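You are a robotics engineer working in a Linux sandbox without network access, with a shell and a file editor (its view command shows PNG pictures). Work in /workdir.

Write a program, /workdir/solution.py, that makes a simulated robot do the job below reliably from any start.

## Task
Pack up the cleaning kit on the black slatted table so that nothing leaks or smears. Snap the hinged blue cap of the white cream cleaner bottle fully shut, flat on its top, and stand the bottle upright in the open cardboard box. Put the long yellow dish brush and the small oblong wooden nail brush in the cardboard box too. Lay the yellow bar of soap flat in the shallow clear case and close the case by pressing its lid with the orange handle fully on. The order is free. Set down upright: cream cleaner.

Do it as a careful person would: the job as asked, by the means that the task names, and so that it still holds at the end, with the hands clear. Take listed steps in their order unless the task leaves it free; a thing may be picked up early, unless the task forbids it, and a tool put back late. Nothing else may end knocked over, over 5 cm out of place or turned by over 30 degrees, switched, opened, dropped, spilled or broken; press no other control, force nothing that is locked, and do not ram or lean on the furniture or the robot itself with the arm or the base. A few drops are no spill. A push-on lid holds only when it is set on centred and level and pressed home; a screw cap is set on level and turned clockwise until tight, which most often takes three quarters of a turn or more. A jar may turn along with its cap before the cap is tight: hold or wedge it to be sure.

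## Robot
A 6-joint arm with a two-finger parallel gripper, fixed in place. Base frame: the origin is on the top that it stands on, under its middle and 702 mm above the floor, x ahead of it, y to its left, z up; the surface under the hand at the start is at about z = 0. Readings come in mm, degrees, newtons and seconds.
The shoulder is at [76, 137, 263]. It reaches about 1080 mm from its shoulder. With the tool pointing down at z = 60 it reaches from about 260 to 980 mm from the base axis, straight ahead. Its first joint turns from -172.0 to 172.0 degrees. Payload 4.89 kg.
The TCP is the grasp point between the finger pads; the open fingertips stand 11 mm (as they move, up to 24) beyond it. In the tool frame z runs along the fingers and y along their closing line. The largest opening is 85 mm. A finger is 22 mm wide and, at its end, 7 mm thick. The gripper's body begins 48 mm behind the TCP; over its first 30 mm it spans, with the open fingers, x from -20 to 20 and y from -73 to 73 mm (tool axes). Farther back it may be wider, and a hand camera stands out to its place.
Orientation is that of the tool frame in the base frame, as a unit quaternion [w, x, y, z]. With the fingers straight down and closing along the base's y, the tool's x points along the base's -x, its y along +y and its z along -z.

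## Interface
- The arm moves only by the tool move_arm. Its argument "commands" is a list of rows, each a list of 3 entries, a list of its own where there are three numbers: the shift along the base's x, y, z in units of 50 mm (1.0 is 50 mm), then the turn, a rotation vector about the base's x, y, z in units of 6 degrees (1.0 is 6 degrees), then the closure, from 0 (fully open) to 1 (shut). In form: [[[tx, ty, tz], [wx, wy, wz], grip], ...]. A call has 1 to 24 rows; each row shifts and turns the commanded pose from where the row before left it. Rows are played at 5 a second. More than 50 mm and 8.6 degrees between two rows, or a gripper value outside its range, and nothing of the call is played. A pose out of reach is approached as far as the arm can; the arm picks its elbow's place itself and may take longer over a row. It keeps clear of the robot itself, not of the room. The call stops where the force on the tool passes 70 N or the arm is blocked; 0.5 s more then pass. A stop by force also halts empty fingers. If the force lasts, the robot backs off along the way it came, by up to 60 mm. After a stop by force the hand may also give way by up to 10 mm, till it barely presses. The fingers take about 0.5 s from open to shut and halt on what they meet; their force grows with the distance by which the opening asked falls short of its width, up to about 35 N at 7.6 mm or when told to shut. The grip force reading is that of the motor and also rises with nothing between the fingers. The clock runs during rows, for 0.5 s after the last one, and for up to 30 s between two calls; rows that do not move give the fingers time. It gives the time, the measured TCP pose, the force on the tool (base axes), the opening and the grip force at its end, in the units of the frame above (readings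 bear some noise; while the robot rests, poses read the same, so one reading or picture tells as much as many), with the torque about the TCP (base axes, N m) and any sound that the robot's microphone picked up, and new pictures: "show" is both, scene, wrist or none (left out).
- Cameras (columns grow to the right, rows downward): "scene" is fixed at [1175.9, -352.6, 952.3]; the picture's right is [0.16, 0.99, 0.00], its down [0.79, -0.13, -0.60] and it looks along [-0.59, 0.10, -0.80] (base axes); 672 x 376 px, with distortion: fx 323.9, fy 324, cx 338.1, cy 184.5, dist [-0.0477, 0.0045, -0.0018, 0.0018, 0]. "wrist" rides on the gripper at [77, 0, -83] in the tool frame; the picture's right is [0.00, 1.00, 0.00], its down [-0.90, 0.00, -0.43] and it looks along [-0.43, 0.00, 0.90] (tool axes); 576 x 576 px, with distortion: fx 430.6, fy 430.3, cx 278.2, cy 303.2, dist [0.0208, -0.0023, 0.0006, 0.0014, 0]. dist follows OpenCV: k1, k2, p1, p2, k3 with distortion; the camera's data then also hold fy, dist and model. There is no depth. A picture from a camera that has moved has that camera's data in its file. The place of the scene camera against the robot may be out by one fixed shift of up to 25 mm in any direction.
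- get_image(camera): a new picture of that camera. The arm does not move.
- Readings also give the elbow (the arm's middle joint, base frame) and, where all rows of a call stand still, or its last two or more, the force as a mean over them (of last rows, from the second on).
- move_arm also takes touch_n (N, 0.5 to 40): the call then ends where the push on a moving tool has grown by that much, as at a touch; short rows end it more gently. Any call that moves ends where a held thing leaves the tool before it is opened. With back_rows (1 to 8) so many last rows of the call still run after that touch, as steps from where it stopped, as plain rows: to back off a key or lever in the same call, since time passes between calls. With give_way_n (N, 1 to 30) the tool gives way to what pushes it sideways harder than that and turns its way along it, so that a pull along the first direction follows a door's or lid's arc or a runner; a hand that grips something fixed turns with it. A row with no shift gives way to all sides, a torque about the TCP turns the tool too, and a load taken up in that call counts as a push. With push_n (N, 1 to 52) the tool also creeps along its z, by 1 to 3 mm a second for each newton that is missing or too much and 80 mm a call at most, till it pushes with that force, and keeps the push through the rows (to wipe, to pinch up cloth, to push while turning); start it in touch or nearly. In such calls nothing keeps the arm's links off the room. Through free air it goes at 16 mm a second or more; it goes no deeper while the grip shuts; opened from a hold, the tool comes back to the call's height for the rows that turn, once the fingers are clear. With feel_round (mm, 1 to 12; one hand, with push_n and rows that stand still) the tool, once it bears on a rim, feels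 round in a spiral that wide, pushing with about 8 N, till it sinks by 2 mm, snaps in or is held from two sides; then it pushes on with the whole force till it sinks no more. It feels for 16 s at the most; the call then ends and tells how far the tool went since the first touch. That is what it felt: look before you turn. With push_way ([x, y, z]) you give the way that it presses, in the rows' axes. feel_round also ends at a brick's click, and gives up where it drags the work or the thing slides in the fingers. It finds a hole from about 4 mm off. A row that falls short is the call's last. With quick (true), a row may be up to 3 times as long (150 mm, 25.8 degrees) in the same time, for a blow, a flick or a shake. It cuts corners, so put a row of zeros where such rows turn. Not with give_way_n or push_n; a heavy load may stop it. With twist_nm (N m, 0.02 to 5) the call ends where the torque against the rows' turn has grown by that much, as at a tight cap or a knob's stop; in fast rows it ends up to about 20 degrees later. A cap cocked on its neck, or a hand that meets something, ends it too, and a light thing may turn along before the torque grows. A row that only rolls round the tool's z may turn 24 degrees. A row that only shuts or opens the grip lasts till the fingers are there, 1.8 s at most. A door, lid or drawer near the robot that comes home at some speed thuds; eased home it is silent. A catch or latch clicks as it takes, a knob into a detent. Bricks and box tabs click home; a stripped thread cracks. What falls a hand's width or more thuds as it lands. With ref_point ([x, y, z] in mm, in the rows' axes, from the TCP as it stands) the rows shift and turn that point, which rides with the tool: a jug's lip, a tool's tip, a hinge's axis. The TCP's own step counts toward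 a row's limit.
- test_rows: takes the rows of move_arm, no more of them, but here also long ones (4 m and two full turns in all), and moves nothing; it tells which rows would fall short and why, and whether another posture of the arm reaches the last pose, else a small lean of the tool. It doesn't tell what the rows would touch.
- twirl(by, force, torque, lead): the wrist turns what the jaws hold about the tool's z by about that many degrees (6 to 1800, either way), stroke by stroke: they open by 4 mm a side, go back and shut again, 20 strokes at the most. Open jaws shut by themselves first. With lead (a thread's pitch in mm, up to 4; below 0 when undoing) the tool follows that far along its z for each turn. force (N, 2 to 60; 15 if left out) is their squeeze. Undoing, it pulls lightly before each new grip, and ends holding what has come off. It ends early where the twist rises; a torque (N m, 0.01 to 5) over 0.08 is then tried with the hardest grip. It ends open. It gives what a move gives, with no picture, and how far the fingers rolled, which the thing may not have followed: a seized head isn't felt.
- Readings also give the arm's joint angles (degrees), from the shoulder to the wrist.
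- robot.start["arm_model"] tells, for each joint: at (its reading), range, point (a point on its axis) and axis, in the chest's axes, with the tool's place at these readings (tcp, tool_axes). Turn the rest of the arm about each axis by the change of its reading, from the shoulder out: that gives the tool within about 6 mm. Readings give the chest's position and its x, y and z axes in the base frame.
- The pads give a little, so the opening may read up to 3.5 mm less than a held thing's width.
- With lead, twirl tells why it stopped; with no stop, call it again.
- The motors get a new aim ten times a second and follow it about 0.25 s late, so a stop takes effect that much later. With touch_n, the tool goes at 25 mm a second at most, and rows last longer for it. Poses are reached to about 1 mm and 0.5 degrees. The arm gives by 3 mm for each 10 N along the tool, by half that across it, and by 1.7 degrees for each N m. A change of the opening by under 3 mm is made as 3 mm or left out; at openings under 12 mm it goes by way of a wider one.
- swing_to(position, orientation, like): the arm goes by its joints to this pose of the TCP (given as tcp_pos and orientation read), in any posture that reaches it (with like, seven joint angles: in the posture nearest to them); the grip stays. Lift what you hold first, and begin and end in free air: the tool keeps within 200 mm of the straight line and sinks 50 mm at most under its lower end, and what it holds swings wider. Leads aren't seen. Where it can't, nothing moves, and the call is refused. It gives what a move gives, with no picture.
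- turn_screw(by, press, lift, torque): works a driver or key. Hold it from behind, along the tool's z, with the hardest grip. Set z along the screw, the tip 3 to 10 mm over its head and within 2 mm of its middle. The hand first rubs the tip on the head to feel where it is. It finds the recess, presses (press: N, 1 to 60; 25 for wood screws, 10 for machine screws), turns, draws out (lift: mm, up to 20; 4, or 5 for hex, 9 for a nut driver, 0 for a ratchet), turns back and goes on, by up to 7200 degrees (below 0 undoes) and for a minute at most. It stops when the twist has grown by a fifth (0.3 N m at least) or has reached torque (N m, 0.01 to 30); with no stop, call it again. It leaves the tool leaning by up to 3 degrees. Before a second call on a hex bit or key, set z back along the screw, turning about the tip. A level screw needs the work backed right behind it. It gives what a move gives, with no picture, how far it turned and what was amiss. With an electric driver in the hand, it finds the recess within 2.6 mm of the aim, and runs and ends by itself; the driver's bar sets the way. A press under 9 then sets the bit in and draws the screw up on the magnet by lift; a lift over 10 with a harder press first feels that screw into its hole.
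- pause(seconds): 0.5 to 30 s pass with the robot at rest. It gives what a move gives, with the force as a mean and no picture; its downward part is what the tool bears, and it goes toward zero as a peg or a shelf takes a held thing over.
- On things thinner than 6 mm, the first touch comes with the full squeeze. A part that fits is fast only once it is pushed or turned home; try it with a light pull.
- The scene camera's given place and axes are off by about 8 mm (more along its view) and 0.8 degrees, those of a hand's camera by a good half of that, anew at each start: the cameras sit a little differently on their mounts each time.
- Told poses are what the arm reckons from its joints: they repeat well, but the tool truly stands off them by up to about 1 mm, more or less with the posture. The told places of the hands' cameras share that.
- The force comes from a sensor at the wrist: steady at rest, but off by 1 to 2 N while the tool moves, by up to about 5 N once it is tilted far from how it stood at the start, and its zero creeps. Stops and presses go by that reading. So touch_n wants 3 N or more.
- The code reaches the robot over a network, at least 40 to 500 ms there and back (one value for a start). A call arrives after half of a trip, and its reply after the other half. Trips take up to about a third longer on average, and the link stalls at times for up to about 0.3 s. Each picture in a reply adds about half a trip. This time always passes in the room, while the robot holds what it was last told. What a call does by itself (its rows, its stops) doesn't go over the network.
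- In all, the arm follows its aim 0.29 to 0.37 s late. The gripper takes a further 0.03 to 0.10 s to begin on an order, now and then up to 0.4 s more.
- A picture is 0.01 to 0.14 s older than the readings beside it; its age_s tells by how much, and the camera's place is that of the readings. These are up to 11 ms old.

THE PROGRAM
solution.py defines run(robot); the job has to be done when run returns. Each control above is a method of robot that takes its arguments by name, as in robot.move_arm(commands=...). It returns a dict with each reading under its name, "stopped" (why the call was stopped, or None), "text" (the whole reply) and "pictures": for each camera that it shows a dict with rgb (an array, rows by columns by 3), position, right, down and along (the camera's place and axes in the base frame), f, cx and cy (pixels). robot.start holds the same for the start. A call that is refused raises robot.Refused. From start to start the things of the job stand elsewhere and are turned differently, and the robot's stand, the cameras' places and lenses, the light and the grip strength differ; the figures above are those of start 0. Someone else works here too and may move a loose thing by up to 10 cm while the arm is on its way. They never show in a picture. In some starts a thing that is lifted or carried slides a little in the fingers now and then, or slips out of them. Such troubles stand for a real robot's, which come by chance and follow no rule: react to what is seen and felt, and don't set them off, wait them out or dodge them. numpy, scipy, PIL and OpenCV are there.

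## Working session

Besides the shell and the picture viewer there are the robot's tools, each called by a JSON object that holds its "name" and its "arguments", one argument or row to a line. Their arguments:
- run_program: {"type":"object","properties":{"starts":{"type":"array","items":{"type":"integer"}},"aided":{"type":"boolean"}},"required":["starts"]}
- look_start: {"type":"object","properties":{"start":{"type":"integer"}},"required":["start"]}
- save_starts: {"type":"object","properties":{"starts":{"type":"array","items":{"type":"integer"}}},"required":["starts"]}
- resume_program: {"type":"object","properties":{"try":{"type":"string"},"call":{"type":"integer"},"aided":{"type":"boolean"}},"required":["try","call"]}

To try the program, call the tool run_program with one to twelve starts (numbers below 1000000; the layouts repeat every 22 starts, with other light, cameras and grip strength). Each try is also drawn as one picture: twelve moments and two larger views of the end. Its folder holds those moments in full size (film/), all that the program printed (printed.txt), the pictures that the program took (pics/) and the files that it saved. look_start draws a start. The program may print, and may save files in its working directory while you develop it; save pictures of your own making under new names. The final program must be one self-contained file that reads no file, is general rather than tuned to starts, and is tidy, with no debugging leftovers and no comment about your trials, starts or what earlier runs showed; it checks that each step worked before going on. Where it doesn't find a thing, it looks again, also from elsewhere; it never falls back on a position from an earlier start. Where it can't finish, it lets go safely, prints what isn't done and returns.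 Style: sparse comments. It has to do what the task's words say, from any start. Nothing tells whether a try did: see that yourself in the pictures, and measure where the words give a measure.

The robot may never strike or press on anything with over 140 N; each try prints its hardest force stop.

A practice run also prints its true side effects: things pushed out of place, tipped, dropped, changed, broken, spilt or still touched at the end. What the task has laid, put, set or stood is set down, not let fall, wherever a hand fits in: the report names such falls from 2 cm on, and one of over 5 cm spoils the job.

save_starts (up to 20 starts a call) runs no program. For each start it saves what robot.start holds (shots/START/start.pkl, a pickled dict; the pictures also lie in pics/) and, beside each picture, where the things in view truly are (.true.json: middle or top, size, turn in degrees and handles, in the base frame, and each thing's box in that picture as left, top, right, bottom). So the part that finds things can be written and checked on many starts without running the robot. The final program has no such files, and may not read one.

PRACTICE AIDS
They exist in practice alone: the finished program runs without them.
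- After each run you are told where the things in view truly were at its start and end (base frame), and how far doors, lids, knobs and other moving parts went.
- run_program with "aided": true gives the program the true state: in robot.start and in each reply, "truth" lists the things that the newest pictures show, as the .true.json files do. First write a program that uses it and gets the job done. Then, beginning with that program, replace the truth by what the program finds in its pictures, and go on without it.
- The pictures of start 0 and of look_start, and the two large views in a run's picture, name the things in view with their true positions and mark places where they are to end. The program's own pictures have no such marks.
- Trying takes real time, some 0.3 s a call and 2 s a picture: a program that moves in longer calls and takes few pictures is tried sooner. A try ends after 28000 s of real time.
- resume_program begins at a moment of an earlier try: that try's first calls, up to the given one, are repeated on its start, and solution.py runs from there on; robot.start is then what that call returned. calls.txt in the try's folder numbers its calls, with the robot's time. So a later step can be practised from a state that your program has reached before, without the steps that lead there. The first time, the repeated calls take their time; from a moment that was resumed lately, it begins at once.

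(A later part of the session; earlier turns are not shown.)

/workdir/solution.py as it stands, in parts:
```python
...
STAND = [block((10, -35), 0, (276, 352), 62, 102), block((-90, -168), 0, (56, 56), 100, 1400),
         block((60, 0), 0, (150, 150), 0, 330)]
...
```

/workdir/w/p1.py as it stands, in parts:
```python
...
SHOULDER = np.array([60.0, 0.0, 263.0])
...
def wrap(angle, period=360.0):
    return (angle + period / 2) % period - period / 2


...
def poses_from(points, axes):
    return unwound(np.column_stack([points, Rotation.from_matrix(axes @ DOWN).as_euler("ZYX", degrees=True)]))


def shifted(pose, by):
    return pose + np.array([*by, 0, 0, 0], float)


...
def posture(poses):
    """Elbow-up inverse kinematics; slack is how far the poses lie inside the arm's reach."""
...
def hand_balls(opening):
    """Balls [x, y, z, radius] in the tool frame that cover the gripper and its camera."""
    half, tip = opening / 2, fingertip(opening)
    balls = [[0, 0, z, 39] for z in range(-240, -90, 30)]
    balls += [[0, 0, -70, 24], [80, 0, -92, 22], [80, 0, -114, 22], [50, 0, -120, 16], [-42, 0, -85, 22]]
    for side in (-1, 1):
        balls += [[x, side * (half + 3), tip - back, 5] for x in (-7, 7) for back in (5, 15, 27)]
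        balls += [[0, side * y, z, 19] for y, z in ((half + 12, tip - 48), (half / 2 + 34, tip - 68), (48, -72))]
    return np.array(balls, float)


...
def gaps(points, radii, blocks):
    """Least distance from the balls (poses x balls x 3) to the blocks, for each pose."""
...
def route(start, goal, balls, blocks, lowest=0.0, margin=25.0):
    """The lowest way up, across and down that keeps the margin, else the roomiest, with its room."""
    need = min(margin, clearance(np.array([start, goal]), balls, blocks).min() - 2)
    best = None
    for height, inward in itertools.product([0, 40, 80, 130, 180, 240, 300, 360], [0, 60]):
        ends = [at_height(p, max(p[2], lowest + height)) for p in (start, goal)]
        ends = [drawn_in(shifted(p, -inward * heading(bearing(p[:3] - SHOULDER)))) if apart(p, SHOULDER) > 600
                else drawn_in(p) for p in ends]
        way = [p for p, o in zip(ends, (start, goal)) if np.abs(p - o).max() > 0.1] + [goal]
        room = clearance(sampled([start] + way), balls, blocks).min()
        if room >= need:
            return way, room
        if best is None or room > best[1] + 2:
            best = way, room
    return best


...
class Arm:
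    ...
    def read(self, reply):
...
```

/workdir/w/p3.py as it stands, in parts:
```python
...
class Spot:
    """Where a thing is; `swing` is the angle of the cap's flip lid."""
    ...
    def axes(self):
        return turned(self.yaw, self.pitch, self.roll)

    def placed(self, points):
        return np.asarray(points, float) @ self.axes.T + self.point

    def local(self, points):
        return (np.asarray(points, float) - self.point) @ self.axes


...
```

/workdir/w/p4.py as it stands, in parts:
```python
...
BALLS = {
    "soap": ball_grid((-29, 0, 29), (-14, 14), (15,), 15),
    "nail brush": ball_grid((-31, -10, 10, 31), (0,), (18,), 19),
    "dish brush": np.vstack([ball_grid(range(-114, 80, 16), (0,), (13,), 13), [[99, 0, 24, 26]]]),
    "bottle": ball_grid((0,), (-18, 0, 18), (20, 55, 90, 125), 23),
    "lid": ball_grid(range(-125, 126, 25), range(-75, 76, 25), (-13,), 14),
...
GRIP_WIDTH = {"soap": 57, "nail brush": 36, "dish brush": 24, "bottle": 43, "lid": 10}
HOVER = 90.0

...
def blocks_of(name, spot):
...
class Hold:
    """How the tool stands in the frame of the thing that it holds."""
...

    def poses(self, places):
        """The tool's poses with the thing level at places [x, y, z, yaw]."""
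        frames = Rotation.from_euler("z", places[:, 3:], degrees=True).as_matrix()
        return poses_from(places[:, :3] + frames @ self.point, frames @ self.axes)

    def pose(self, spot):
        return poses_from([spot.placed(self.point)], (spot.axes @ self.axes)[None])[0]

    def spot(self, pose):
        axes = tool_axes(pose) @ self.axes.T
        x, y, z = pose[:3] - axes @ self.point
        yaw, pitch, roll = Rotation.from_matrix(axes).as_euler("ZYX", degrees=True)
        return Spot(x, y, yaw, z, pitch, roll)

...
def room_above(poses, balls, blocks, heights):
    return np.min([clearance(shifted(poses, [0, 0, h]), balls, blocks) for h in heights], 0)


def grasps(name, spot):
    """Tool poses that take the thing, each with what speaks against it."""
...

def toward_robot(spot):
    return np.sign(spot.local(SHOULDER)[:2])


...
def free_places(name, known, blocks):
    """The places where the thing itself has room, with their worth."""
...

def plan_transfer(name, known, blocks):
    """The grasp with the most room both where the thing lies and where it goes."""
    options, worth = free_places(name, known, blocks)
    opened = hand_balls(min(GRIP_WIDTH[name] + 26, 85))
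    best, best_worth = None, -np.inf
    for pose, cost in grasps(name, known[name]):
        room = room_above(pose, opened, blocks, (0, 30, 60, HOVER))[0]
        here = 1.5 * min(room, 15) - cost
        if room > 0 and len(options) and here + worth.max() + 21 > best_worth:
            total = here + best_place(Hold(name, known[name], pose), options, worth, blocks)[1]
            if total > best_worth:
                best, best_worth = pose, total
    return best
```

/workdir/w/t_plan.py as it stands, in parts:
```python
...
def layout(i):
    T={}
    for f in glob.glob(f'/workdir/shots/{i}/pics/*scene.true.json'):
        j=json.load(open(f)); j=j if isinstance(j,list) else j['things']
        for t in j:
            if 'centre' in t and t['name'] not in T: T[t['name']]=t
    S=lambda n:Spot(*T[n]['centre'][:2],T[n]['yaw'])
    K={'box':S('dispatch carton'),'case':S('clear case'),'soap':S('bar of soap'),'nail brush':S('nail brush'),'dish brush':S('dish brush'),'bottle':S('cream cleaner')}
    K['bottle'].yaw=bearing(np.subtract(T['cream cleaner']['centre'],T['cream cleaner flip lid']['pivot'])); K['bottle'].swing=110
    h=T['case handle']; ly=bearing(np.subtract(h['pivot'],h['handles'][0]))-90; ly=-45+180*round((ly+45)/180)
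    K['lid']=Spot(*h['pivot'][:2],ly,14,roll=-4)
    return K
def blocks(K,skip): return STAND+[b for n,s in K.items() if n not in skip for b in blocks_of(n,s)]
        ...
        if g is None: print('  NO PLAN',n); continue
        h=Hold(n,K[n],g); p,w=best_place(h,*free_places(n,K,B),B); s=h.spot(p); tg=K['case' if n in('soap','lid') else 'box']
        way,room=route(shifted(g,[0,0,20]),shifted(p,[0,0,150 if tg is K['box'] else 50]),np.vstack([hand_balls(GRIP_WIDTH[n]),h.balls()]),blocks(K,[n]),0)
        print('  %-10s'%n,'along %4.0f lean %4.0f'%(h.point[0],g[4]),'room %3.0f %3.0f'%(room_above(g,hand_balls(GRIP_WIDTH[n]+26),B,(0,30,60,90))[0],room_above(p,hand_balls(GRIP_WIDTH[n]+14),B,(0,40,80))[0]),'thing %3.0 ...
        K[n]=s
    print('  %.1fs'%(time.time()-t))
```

```bash
cd /workdir/w && python - <<'EOF'
s=open('t_plan.py').read()
a=s.index("    h=T['case handle']"); b=s.index("    return K")
s=s[:a]+"    t=(i%5)/4; K['lid']=Spot(567+140*t,-579-72*t,-45+180*(i//2%2),14,roll=-4)\n"+s[b:]
open('t_plan.py','w').write(s)
EOF
export OMP_NUM_THREADS=1; (python t_plan.py 0 > o0.txt 2>&1 & python t_plan.py 1 > o1.txt 2>&1; wait); cat o0.txt o1.txt
```

```text
layout 0
  dish brush along  -35 lean    0 room  37  19 thing  16 at [ -0. -18.] -18 turn 91 route  39 z 240
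  nail brush along  -16 lean  -20 room  37   9 thing   4 at [12. 36.] -60 turn -193 route  33 z 240
  bottle     along    0 lean    0 room  80  51 thing  16 at [96. 42.] 120 turn -170 route  35 z 360
  soap       along    0 lean    0 room  62  16 thing  18 at [0. 0.] 150 turn -164 route  33 z 130
  lid        along    0 lean    0 room 248 154 thing  92 at [0. 0.] 180 turn 5 route  32 z 130
  5.3s
layout 2
  dish brush along  -34 lean   10 room  20  14 thing  16 at [  0. -18.] -18 turn 198 route  12 z 185
  nail brush along   16 lean  -20 room  61   9 thing   4 at [12. 36.] 120 turn -153 route  33 z 240
  bottle     along    0 lean    0 room  86  51 thing  16 at [96. 42.] 60 turn 61 route  35 z 360
  soap       along    0 lean    0 room  71  16 thing  18 at [0. 0.] 150 turn -10 route  33 z 130
  lid        along    0 lean    0 room 259  44 thing  35 at [0. 0.] -180 turn 16 route  32 z 130
  3.6s
layout 4
  dish brush along  -35 lean    0 room  69  19 thing  16 at [-10.  18.] 162 turn 329 route  39 z 240
  nail brush along  -21 lean  -30 room  51   6 thing   6 at [96. 48.] 30 turn 42 route  33 z 300
  bottle     along    0 lean    0 room  89  51 thing  25 at [-84. -42.] -90 turn 79 route  35 z 360
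  soap       along    0 lean    0 room  97  16 thing  18 at [0. 0.] 150 turn -96 route  33 z 130
  lid        along   -1 lean  -10 room 260 122 thing   9 at [0. 0.] -180 turn 22 route   9 z 130
  6.5s
layout 6
  dish brush along  -35 lean    0 room  54  19 thing  16 at [-10.  18.] 162 turn 170 route  39 z 240
  nail brush along  -21 lean  -30 room  22   6 thing   6 at [96. 48.] 30 turn -43 route  21 z 188
  bottle     along    0 lean    0 room  67  51 thing  25 at [-84. -42.] 90 turn 276 route  35 z 360
  soap       along    0 lean    0 room  82  16 thing  18 at [0. 0.] 150 turn 96 route  33 z 130
  lid        along    0 lean    0 room 259 148 thing  67 at [0. 0.] -180 turn 196 route  32 z 130
  6.3s
layout 8
  dish brush along  -35 lean    0 room  79  19 thing  16 at [  0. -18.] -18 turn 329 route  39 z 240
  nail brush along  -16 lean  -20 room  53   9 thing   4 at [12. 36.] -60 turn 14 route  33 z 240
  bottle     along    0 lean    0 room 108  58 thing  16 at [96. 24.] 60 turn -88 route  35 z 360
  soap       along    0 lean    0 room  36  16 thing  18 at [0. 0.] 150 turn 33 route  33 z 130
  lid        along    0 lean    0 room 260 104 thing  56 at [0. 0.] 0 turn 0 route  32 z 130
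  6.5s
layout 10
  dish brush along  -35 lean    0 room 103  19 thing  16 at [-10.  18.] 162 turn 161 route  39 z 240
  nail brush along   21 lean  -30 room  34   6 thing   6 at [96. 48.] -150 turn -50 route  33 z 240
  bottle     along    0 lean    0 room 139  51 thing  25 at [-84. -42.] -90 turn -89 route  33 z 360
  soap       along    0 lean    0 room  85  16 thing  18 at [0. 0.] 150 turn 239 route  33 z 130
  lid        along    0 lean    0 room 251 191 thing 129 at [0. 0.] 0 turn 184 route  32 z 130
  6.5s
layout 12
  dish brush along  -35 lean    0 room  68  19 thing  16 at [-10.  18.] 162 turn 310 route  39 z 240
  nail brush along  -21 lean  -30 room  15   6 thing   6 at [96. 48.] 30 turn 145 route  23 z 188
  bottle     along    0 lean    0 room 129  51 thing  25 at [-84. -42.] -90 turn -102 route  35 z 360
  soap       along    0 lean    0 room 112  16 thing  18 at [0. 0.] 150 turn 21 route  33 z 130
  lid        along    0 lean    0 room 259  98 thing  38 at [0. 0.] 0 turn 0 route  32 z 130
  6.5s
layout 14
  dish brush along  -35 lean    0 room 114  14 thing  14 at [-10.  -6.] 6 turn -77 route  35 z 240
  NO PLAN nail brush
  bottle     along    0 lean    0 room 150  50 thing  19 at [-84.  48.] 90 turn -9 route  35 z 360
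  soap       along    0 lean    0 room 141  16 thing  18 at [0. 0.] 150 turn -198 route  33 z 130
  lid        along    1 lean  -10 room 143  17 thing  20 at [ 0. -0.] 0 turn -2 route  20 z 130
  6.5s
layout 16
  dish brush along  -35 lean    0 room  49  19 thing  16 at [  0. -18.] -18 turn 173 route  14 z 184
  nail brush along  -16 lean  -20 room  93   9 thing   4 at [12. 36.] -60 turn -147 route  33 z 240
  bottle     along    0 lean    0 room 143  58 thing  16 at [96. 24.] 60 turn -101 route  35 z 360
  soap       along    0 lean    0 room  80  16 thing  18 at [0. 0.] 150 turn 139 route  33 z 130
  lid        along    0 lean    0 room 260 132 thing  72 at [0. 0.] 0 turn -11 route  32 z 130
  4.7s
layout 18
  dish brush along  -83 lean  -20 room  18  26 thing  16 at [-10.  18.] 162 turn -110 route  18 z 187
  nail brush along  -21 lean  -30 room  37   6 thing   6 at [96. 48.] 30 turn 86 route  33 z 240
  bottle     along    0 lean    0 room  66  51 thing  25 at [-84. -42.] -90 turn -129 route  35 z 360
  soap       along    0 lean    0 room  60  16 thing  18 at [0. 0.] 150 turn 42 route  33 z 130
  lid        along    0 lean    0 room 260  49 thing  53 at [0. 0.] -180 turn 0 route  32 z 130
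  3.8s
layout 20
  dish brush along  -35 lean    0 room  65  19 thing  16 at [  0. -18.] -18 turn 157 route  30 z 240
  nail brush along  -16 lean  -20 room  31   9 thing   4 at [12. 36.] -60 turn -53 route  22 z 187
  bottle     along    0 lean    0 room 126  51 thing  16 at [96. 42.] 60 turn -8 route  35 z 360
  soap       along    0 lean    0 room  85  16 thing  18 at [0. 0.] 150 turn 146 route  33 z 130
  lid        along    0 lean    0 room 248 185 thing  97 at [0. 0.] 0 turn -4 route  32 z 130
  6.2s
layout 1
  dish brush along  -34 lean  -10 room  47  14 thing  16 at [-10.  18.] 162 turn 157 route  15 z 185
  nail brush along  -21 lean  -30 room  10   6 thing   6 at [96. 48.] 30 turn -68 route  22 z 188
  bottle     along    0 lean    0 room 130  51 thing  25 at [-84. -42.] -90 turn -101 route  35 z 360
  soap       along    0 lean    0 room  91  16 thing  18 at [0. 0.] 150 turn 164 route  33 z 130
  lid        along    0 lean    0 room 260  96 thing  44 at [0. 0.] 0 turn -7 route  32 z 130
  4.4s
layout 3
  dish brush along  -35 lean    0 room  22  19 thing  16 at [ -0. -18.] -18 turn 326 route  11 z 184
  nail brush along   16 lean  -20 room  44   9 thing   4 at [12. 36.] 120 turn 73 route  33 z 240
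  bottle     along    0 lean    0 room  81  58 thing  16 at [96. 24.] 60 turn -208 route  35 z 360
  soap       along    0 lean    0 room  58  16 thing  18 at [0. 0.] 150 turn 29 route  33 z 130
  lid        along    0 lean    0 room 260  83 thing  53 at [0. 0.] 0 turn 32 route  32 z 130
  6.1s
layout 5
  dish brush along  -35 lean    0 room 106  19 thing  16 at [ -0. -18.] -18 turn 308 route  39 z 240
  nail brush along   16 lean  -20 room  38   9 thing   4 at [12. 36.] 120 turn -167 route  33 z 240
  bottle     along    0 lean    0 room 107  56 thing  16 at [96. 30.] 60 turn -9 route  35 z 360
  soap       along    0 lean    0 room  84  16 thing  18 at [0. 0.] 150 turn -16 route  33 z 130
  lid        along    0 lean    0 room 248 167 thing  92 at [0. 0.] 0 turn 109 route   8 z 130
  6.3s
layout 7
  dish brush along  -35 lean    0 room  82  19 thing  16 at [-10.  18.] 162 turn 235 route  39 z 240
  nail brush along   21 lean  -30 room  13   6 thing   6 at [96. 48.] -150 turn 23 route  30 z 240
  bottle     along    0 lean    0 room  62  51 thing  25 at [-84. -42.] -90 turn -120 route  35 z 360
  soap       along    0 lean    0 room  86  16 thing  18 at [0. 0.] 150 turn -36 route  33 z 130
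  lid        along    0 lean    0 room 259  54 thing  45 at [0. 0.] -180 turn 0 route  32 z 130
  6.4s
layout 9
  dish brush along  -35 lean    0 room  70  19 thing  16 at [-10.  18.] 162 turn 35 route  39 z 240
  nail brush along  -21 lean  -30 room  52   6 thing   6 at [96. 48.] 30 turn 205 route  33 z 240
  bottle     along    0 lean    0 room  62  51 thing  25 at [-84. -42.] -90 turn -159 route  24 z 360
  soap       along    0 lean    0 room  92  16 thing  18 at [0. 0.] 150 turn 146 route  33 z 130
  lid        along   -1 lean  -10 room 260  57 thing   4 at [ 0. -0.] 0 turn 1 route   4 z 130
  4.9s
layout 11
  dish brush along  -11 lean  -10 room   0  15 thing  16 at [10.  6.] -6 turn -128 route  -1 z 185
  NO PLAN nail brush
  bottle     along    0 lean    0 room  86  50 thing  19 at [-84. -48.] -90 turn -146 route  35 z 360
  soap       along    0 lean    0 room  85  16 thing  18 at [0. 0.] 150 turn 294 route  33 z 130
  lid        along    0 lean    0 room 253 103 thing  42 at [0. 0.] 0 turn 193 route  32 z 130
  3.0s
layout 13
  dish brush along  -36 lean   10 room  90  17 thing  24 at [0. 6.] 0 turn 128 route  40 z 240
  NO PLAN nail brush
  bottle     along   -0 lean  -10 room  55  49 thing  18 at [-84. -48.] -90 turn -105 route  35 z 360
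  soap       along    0 lean    0 room  98  16 thing  18 at [0. 0.] 150 turn 93 route  33 z 130
  lid        along    0 lean    0 room 179 101 thing  42 at [0. 0.] 0 turn 8 route  32 z 130
  7.0s
layout 15
  dish brush along  -35 lean    0 room  59  19 thing  16 at [-10.  18.] 162 turn 302 route   6 z 184
  nail brush along  -21 lean  -30 room  53   6 thing   6 at [96. 48.] 30 turn 64 route  33 z 240
  bottle     along    0 lean    0 room 111  51 thing  26 at [-84. -42.] -90 turn -35 route  35 z 360
  soap       along    0 lean    0 room  68  16 thing  18 at [0. 0.] 150 turn 119 route  33 z 130
  lid        along    0 lean    0 room 251  70 thing  52 at [0. 0.] 0 turn 351 route  32 z 130
  5.1s
layout 17
  dish brush along  -35 lean    0 room  74  19 thing  16 at [-10.  18.] 162 turn 91 route  39 z 240
  nail brush along  -21 lean  -30 room  56   6 thing   6 at [96. 48.] 30 turn 172 route  33 z 240
  bottle     along    0 lean    0 room  49  51 thing  25 at [-84. -42.] 90 turn 253 route  27 z 360
  soap       along    0 lean    0 room  65  16 thing  18 at [0. 0.] 150 turn -6 route  33 z 130
  lid        along    0 lean    0 room 259  83 thing  32 at [0. 0.] 0 turn 0 route  32 z 130
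  6.5s
layout 19
  dish brush along  -35 lean    0 room  80  14 thing  16 at [10.  6.] -6 turn 185 route  39 z 240
  NO PLAN nail brush
  bottle     along    0 lean    0 room  93  50 thing  20 at [-84. -48.] -90 turn -22 route  35 z 360
  soap       along    0 lean    0 room 102  16 thing  18 at [0. 0.] 150 turn -198 route  33 z 130
  lid        along    1 lean  -10 room 259  49 thing  20 at [0. 0.] 0 turn -16 route  20 z 130
  4.7s
layout 21
  dish brush along  -35 lean    0 room  50  19 thing  16 at [-10.  18.] 162 turn 340 route  39 z 240
  nail brush along  -21 lean  -30 room  29   6 thing   6 at [96. 48.] 30 turn 25 route  30 z 240
  bottle     along    0 lean    0 room  76  51 thing  25 at [-84. -42.] -90 turn 158 route  35 z 360
  soap       along    0 lean    0 room 126  16 thing  18 at [0. 0.] 150 turn 177 route  33 z 130
  lid        along    0 lean    0 room 260 131 thing  67 at [0. 0.] -180 turn -2 route  32 z 130
  5.7s
```

```bash
cd /workdir/w && python - <<'EOF'
s=open('p1.py').read()
s=s.replace("(half / 2 + 34, tip - 68), (48, -72))]","(half / 2 + 34, tip - 68), (46 + half / 6, -72))]")
s=s.replace("itertools.product([0, 40, 80, 130, 180, 240, 300, 360], [0, 60])","itertools.product(range(0, 380, 20), (0, 60))")
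s=s.replace("    return pose + np.array([*by, 0, 0, 0], float)","    return pose + np.array([*by, 0, 0, 0], float)")
open('p1.py','w').write(s)
s=open('p4.py').read()
old=s[s.index('    def poses(self, places):'):s.index('    def pose(self, spot):')]
new='''    def poses(self, points, frames):
        return poses_from(points + frames @ self.point, frames @ self.axes)

'''
s=s.replace(old,new).replace("return poses_from([spot.placed(self.point)], (spot.axes @ self.axes)[None])[0]","return self.poses(spot.point, spot.axes[None])[0]")
old=s[s.index('def toward_robot('):]
new='''def in_box(box, along, across, yaw):
    """A spot on the box's floor; `along` and `across` count toward the robot."""
    x, y, _ = box.placed([*(np.sign(box.local(SHOULDER)[:2]) * [along, across]), 0])
    return Spot(x, y, box.yaw + yaw, BOX_FLOOR)


def choices(*ranges):
    return np.array(list(itertools.product(*ranges)), float)


def places(name, known, blocks):
    """Where the thing may end: points, frames and their worth."""
    if name == "lid":
        target, z, options = known["case"], PIVOT_ON_CASE, choices((0,), (0,), (0, 180), (0,))
    elif name == "soap":
        target, z, options = known["case"], CASE_FLOOR, choices(range(-60, 61, 15), (0,), range(0, 360, 30), (0,))
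    elif name == "bottle":
        target, z, options = known["box"], BOX_FLOOR, choices(range(-108, 109, 12), range(-54, 55, 6), range(0, 360, 30), (0,))
    else:
        target, z = known["box"], BOX_FLOOR
        along, turn = (range(-20, 21, 10), 5) if name == "dish brush" else (range(-96, 97, 16), 15)
        options = choices(along, range(-54, 55, 6), [t + d * turn for t in (0, 180) for d in range(-3, 4)], (0, -14, 14))
    points = target.placed(np.column_stack([options[:, :2], z + 0.2 * np.abs(options[:, 3])]))
    frames = Rotation.from_euler("ZX", options[:, 2:] + [target.yaw, 0], degrees=True).as_matrix()
    if name == "lid":
        return points, frames, np.zeros(len(points))
    balls = points[:, None] + BALLS[name][:, :3] @ frames.transpose(0, 2, 1), BALLS[name][:, 3]
    room = gaps(*balls, blocks)
    worth = np.minimum(room, 18 if name == "bottle" else 13) - 0.2 * np.abs(options[:, 3])
    if name == "soap":
        worth -= 0.03 * np.abs(options[:, 0]) + 0.02 * np.abs(wrap(options[:, 2], 180))
    if name.endswith("brush") and known["bottle"].z == 0:
        worth += np.minimum(gaps(*balls, blocks_of("bottle", in_box(target, 92, 48, 90))), 14)
    if name == "dish brush" and known["nail brush"].z == 0:
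        worth += 0.5 * np.minimum(gaps(*balls, blocks_of("nail brush", in_box(target, -20, 14, 0))), 32)
    order = [k for k in np.argsort(-worth) if room[k] > 3][:2500]
    return points[order], frames[order], worth[order]


def best_place(hold, options, blocks, start):
    """The tool's best pose for setting the held thing down, and its worth."""
    points, frames, worth = options
    if not len(points):
        return None, -np.inf
    poses = hold.poses(points, frames)
    rise = 60 if hold.name in ("soap", "lid") else 165
    room = posture(shifted(poses, [0, 0, rise]))["slack"] + 8
    near = room > 3
    if near.any():
        hand = hand_balls(GRIP_WIDTH[hold.name] + RELEASE)
        room[near] = np.minimum(room[near], room_above(poses[near], hand, blocks, (0, 45, 90)))
    worth = np.where(room > 3, worth + 1.5 * np.minimum(room, 15) - 0.006 * np.abs(poses[:, 3] - start[3]), -np.inf)
    return poses[worth.argmax()] if np.isfinite(worth.max()) else None, worth.max()


def plan_grasp(name, known, blocks):
    """The grasp with the most room both where the thing lies and where it goes."""
    options = places(name, known, blocks)
    opened = hand_balls(min(GRIP_WIDTH[name] + SPARE, 85))
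    ranked = []
    for pose, cost in grasps(name, known[name]):
        room = room_above(pose, opened, blocks, (0, 30, 60, HOVER))[0]
        if room > 2:
            ranked.append((1.5 * min(room, 15) - cost, pose))
    best, best_worth = None, -np.inf
    for worth, pose in sorted(ranked, key=lambda r: -r[0]):
        if worth + options[2].max(initial=-np.inf) + 22 > best_worth:
            worth += best_place(Hold(name, known[name], pose), options, blocks, pose)[1]
            if worth > best_worth:
                best, best_worth = pose, worth
    return best
'''
s=s.replace(old,new).replace("HOVER = 90.0","HOVER, SPARE, RELEASE = 90.0, 26.0, 12.0")
open('p4.py','w').write(s)
s=open('t_plan.py').read()
s=s.replace("plan_transfer","plan_grasp").replace("best_place(h,*free_places(n,K,B),B)","best_place(h,places(n,K,B),B,g)").replace("round(wrap(s.yaw-tg.yaw)),","round(wrap(s.yaw-tg.yaw)),round(s.roll),").replace("+14)","+12)")
s=s.replace("        print('  %-10s'%n,","        if 'brush' in n or i in (11,13,14,19): print('  %-10s'%n,").replace("    print('  %.1fs'%(time.time()-t))","")
open('t_plan.py','w').write(s)
EOF
export OMP_NUM_THREADS=1; time (python t_plan.py 0 > o0.txt 2>&1 & python t_plan.py 1 > o1.txt 2>&1; wait); cat o0.txt o1.txt
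```

```text
layout 0
  dish brush along  -35 lean    0 room  34  14 thing  24 at [  0. -36.] -175 14 turn -66 route  25 z 185
  nail brush along    2 lean  -20 room  23  16 thing  14 at [-32.  36.] -45 0 turn -178 route  34 z 200
layout 2
  dish brush along  -34 lean   10 room  20  16 thing  16 at [ 10. -36.] -170 14 turn 48 route  12 z 187
  nail brush along    1 lean  -10 room  61  15 thing  14 at [-16.  30.] -45 0 turn 42 route  40 z 200
layout 4
  dish brush along  -35 lean    0 room  69  14 thing  14 at [-10.  36.] 5 14 turn 172 route  25 z 185
  nail brush along   -1 lean  -10 room  65  14 thing  14 at [ 16. -30.] -45 0 turn -33 route  31 z 220
layout 6
  dish brush along  -35 lean    0 room  54  14 thing  24 at [-0. 36.] 5 14 turn 13 route  25 z 185
  nail brush along   -2 lean  -20 room  39  16 thing  14 at [ 32. -36.] -45 0 turn -118 route  31 z 240
layout 8
  dish brush along  -35 lean    0 room  79  14 thing  14 at [ 10. -36.] -175 14 turn 172 route  25 z 185
  nail brush along    1 lean  -10 room  65  14 thing  14 at [-16.  30.] -45 0 turn 29 route  40 z 200
layout 10
  dish brush along  -35 lean    0 room 103  14 thing  24 at [ 0. 36.] 5 14 turn 4 route  25 z 185
  nail brush along   -2 lean  -20 room  22  16 thing  14 at [ 32. -36.] -45 0 turn 55 route  29 z 200
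layout 12
  dish brush along  -35 lean    0 room  68  14 thing  14 at [-10.  36.] 5 14 turn 153 route  25 z 185
  nail brush along   -2 lean  -20 room  34  16 thing  14 at [ 16. -36.] -45 0 turn 70 route  24 z 187
layout 14
  dish brush along  -35 lean    0 room 114  14 thing  14 at [-10. -36.] -5 -14 turn -88 route  37 z 200
  nail brush along    2 lean  -20 room 110  14 thing  14 at [-0. 36.] -135 0 turn 98 route  36 z 200
  bottle     along    0 lean    0 room 150  51 thing  17 at [-84.  42.] 120 0 turn 21 route  35 z 360
  soap       along    0 lean    0 room 141  16 thing  18 at [0. 0.] -30 0 turn -18 route  33 z 100
  lid        along    1 lean  -10 room 259  17 thing  20 at [ 0. -0.] 0 0 turn -2 route  20 z 114
layout 16
  dish brush along  -35 lean    0 room  49  14 thing  24 at [  0. -36.] -175 14 turn 16 route  12 z 185
  nail brush along   -2 lean  -20 room 107  16 thing  14 at [-32.  36.] 135 0 turn 48 route  36 z 200
layout 18
  dish brush along  -83 lean  -20 room  18  17 thing  14 at [-10.  36.] 5 14 turn 98 route  17 z 188
  nail brush along   -1 lean  -10 room  72  14 thing  14 at [ 16. -30.] -45 0 turn 11 route  40 z 200
layout 20
  dish brush along  -35 lean    0 room  65  14 thing  24 at [  0. -36.] -175 14 turn 0 route  25 z 185
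  nail brush along    2 lean  -20 room  39  16 thing  14 at [-32.  36.] -45 0 turn -38 route  21 z 187
layout 1
  dish brush along  -34 lean   10 room  29  16 thing  16 at [-10.  36.] 10 14 turn 7 route  14 z 187
  nail brush along  -19 lean  -10 room  10  15 thing  13 at [ 32. -24.] -45 14 turn -145 route  22 z 187
layout 3
  dish brush along  -35 lean    0 room  22  14 thing  14 at [ 10. -36.] -175 14 turn 169 route  10 z 185
  nail brush along   -2 lean  -20 room  36  16 thing  14 at [-16.  36.] 135 0 turn 88 route  36 z 200
layout 5
  dish brush along  -35 lean    0 room 106  14 thing  14 at [ 10. -36.] -175 14 turn 151 route  25 z 185
  nail brush along    1 lean  -10 room  38  14 thing  14 at [-16.  30.] -45 0 turn 28 route  40 z 200
layout 7
  dish brush along  -35 lean    0 room  99  14 thing  14 at [-10.  36.] 5 14 turn 78 route  25 z 185
  nail brush along   20 lean  -20 room  13  15 thing  17 at [ 48. -30.] 135 -14 turn -57 route  26 z 188
layout 9
  dish brush along  -35 lean    0 room  70  14 thing  14 at [-10.  36.] 5 14 turn 238 route  26 z 185
  nail brush along    2 lean  -20 room  57  16 thing  14 at [ 16. -36.] 135 0 turn -50 route  36 z 200
layout 11
  NO PLAN dish brush
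  nail brush along    0 lean    0 room  60  18 thing  32 at [-48.  18.] -45 0 turn 141 route  24 z 184
  bottle     along    0 lean    0 room  86  54 thing  18 at [-84. -36.] 60 0 turn 4 route  35 z 360
  soap       along    0 lean    0 room  85  16 thing  18 at [0. 0.] -150 0 turn -6 route  33 z 100
  lid        along    0 lean    0 room 102  51 thing  42 at [0. 0.] -180 0 turn 13 route -20 z 112
layout 13
  dish brush along  -35 lean    0 room  92  14 thing  14 at [-10.  36.] 5 14 turn 133 route  25 z 185
  nail brush along    2 lean  -20 room 102  15 thing  12 at [ 32. -24.] 135 -14 turn -12 route  26 z 188
  bottle     along   -0 lean  -10 room  55  53 thing  23 at [-72. -36.] -60 0 turn -75 route  35 z 360
  soap       along    0 lean    0 room  98  16 thing  18 at [0. 0.] 30 0 turn -27 route  33 z 100
  lid        along    0 lean    0 room 260 101 thing  42 at [0. 0.] 0 0 turn 8 route  32 z 120
layout 15
  dish brush along  -35 lean    0 room  29  14 thing  14 at [-10.  36.] 5 14 turn 145 route   6 z 185
  nail brush along   -1 lean  -10 room 108  14 thing  14 at [ 16. -30.] -45 0 turn -11 route  40 z 200
layout 17
  dish brush along  -35 lean    0 room  74  14 thing  24 at [ 0. 36.] 5 14 turn -66 route  38 z 200
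  nail brush along    2 lean  -20 room 118  16 thing  14 at [ 32. -36.] 135 0 turn -83 route  36 z 200
layout 19
  dish brush along  -35 lean    0 room  80  14 thing  14 at [-10.  36.] 5 14 turn 196 route  25 z 185
  nail brush along   -2 lean  -20 room  55  16 thing  14 at [ 16. -36.] -45 0 turn -60 route  36 z 200
  bottle     along    0 lean    0 room  93  49 thing  20 at [-84. -48.] -90 0 turn -22 route  35 z 360
  soap       along    0 lean    0 room 153  16 thing  18 at [0. 0.] -30 0 turn -18 route  33 z 100
  lid        along    1 lean  -10 room 259  49 thing  20 at [0. 0.] 0 0 turn -16 route  20 z 114
layout 21
  dish brush along  -35 lean    0 room  50  14 thing  14 at [-10.  36.] 5 14 turn 183 route  25 z 185
  nail brush along   -2 lean  -20 room  42  16 thing  14 at [ 16. -36.] -45 0 turn -50 route  33 z 200
real	4m22.052s
user	7m47.207s
sys	0m12.067s
```

```bash
cd /workdir/w && ls -la *.py | awk '{print $5,$9}' | tr '\n' ' ' && cat > t_p11.py <<'EOF'
exec(open('t_plan.py').read().split("if __name__")[0])
for i in (11,):
    K=layout(i); print({k:(round(s.x),round(s.y),round(s.yaw)) for k,s in K.items()})
    n='dish brush'; op=hand_balls(50)
    for pose,cost in list(grasps(n,K[n]))[:24]:
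        print(pose.round(),{m:round(room_above(pose,op,blocks_of(m,K[m]) if m!='stand' else STAND,(0,30,60,90))[0]) for m in ('stand','soap','nail brush','bottle')},round(posture(pose[None])['slack'][0]))
EOF
python t_p11.py
```

```text
864 cam.py 3022 collect.py 320 data.py 2649 lib0.py 453 mont.py 11156 p1.py 7839 p2.py 14560 p3.py 7202 p4.py 2744 t_cal.py 842 t_case.py 662 t_case0.py 1344 t_col.py 1869 t_fit.py 2018 t_plan.py 1189 t_shape.py 423 t_shape2.py 548 t_v2.py 1173 t_v3.py 650 t_v4.py 2150 t_vis.py 867 tab.py {'box': (972, -140, -38), 'case': (808, -340, -32), 'soap': (574, -218, -176), 'nail brush': (412, -296, 136), 'dish brush': (465, -486, 84), 'bottle': (682, -61, 18), 'lid': (602, -597, 135)}
[ 461. -521.   28.   84.    0.    0.] {'stand': 186, 'soap': 231, 'nail brush': 139, 'bottle': 350} 63
[ 461. -521.   28.  -96.    0.    0.] {'stand': 186, 'soap': 199, 'nail brush': 114, 'bottle': 350} 210
[ 461. -522.   29.   84.  -10.   -0.] {'stand': 187, 'soap': 249, 'nail brush': 157, 'bottle': 387} 56
[ 461. -520.   29.  -96.  -10.    0.] {'stand': 189, 'soap': 179, 'nail brush': 94, 'bottle': 315} 209
[ 461. -520.   29.   84.   10.    0.] {'stand': 189, 'soap': 215, 'nail brush': 123, 'bottle': 315} 68
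[ 461. -522.   29.  -96.   10.    0.] {'stand': 187, 'soap': 221, 'nail brush': 136, 'bottle': 371} 209
[ 461. -523.   31.   84.  -20.    0.] {'stand': 193, 'soap': 263, 'nail brush': 161, 'bottle': 423} 47
[ 462. -519.   31.  -96.  -20.    0.] {'stand': 197, 'soap': 162, 'nail brush': 76, 'bottle': 284} 204
[ 462. -519.   31.   84.   20.   -0.] {'stand': 197, 'soap': 199, 'nail brush': 108, 'bottle': 284} 71
[ 461. -523.   31.  -96.   20.    0.] {'stand': 193, 'soap': 243, 'nail brush': 157, 'bottle': 391} 197
[ 461. -524.   32.   84.  -30.    0.] {'stand': 204, 'soap': 262, 'nail brush': 160, 'bottle': 430} 38
[ 462. -518.   32.  -96.  -30.    0.] {'stand': 210, 'soap': 143, 'nail brush': 60, 'bottle': 257} 195
[ 459. -546.   28.   84.    0.    0.] {'stand': 188, 'soap': 254, 'nail brush': 160, 'bottle': 370} 59
[ 459. -546.   28.  -96.    0.    0.] {'stand': 188, 'soap': 221, 'nail brush': 132, 'bottle': 370} 210
[ 459. -547.   29.   84.  -10.   -0.] {'stand': 191, 'soap': 272, 'nail brush': 178, 'bottle': 409} 53
[ 459. -545.   29.  -96.  -10.    0.] {'stand': 190, 'soap': 202, 'nail brush': 113, 'bottle': 335} 209
[ 459. -545.   29.   84.   10.    0.] {'stand': 190, 'soap': 238, 'nail brush': 144, 'bottle': 335} 64
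[ 459. -547.   29.  -96.   10.    0.] {'stand': 191, 'soap': 243, 'nail brush': 155, 'bottle': 395} 209
[ 459. -548.   31.   84.  -20.    0.] {'stand': 198, 'soap': 288, 'nail brush': 186, 'bottle': 447} 45
[ 459. -544.   31.  -96.  -20.    0.] {'stand': 197, 'soap': 185, 'nail brush': 94, 'bottle': 303} 204
[ 459. -544.   31.   84.   20.   -0.] {'stand': 197, 'soap': 219, 'nail brush': 129, 'bottle': 303} 67
[ 459. -548.   31.  -96.   20.    0.] {'stand': 198, 'soap': 266, 'nail brush': 176, 'bottle': 415} 177
[ 458. -549.   32.   84.  -30.    0.] {'stand': 209, 'soap': 287, 'nail brush': 185, 'bottle': 455} 36
[ 459. -543.   32.  -96.  -30.    0.] {'stand': 210, 'soap': 166, 'nail brush': 79, 'bottle': 276} 196
```

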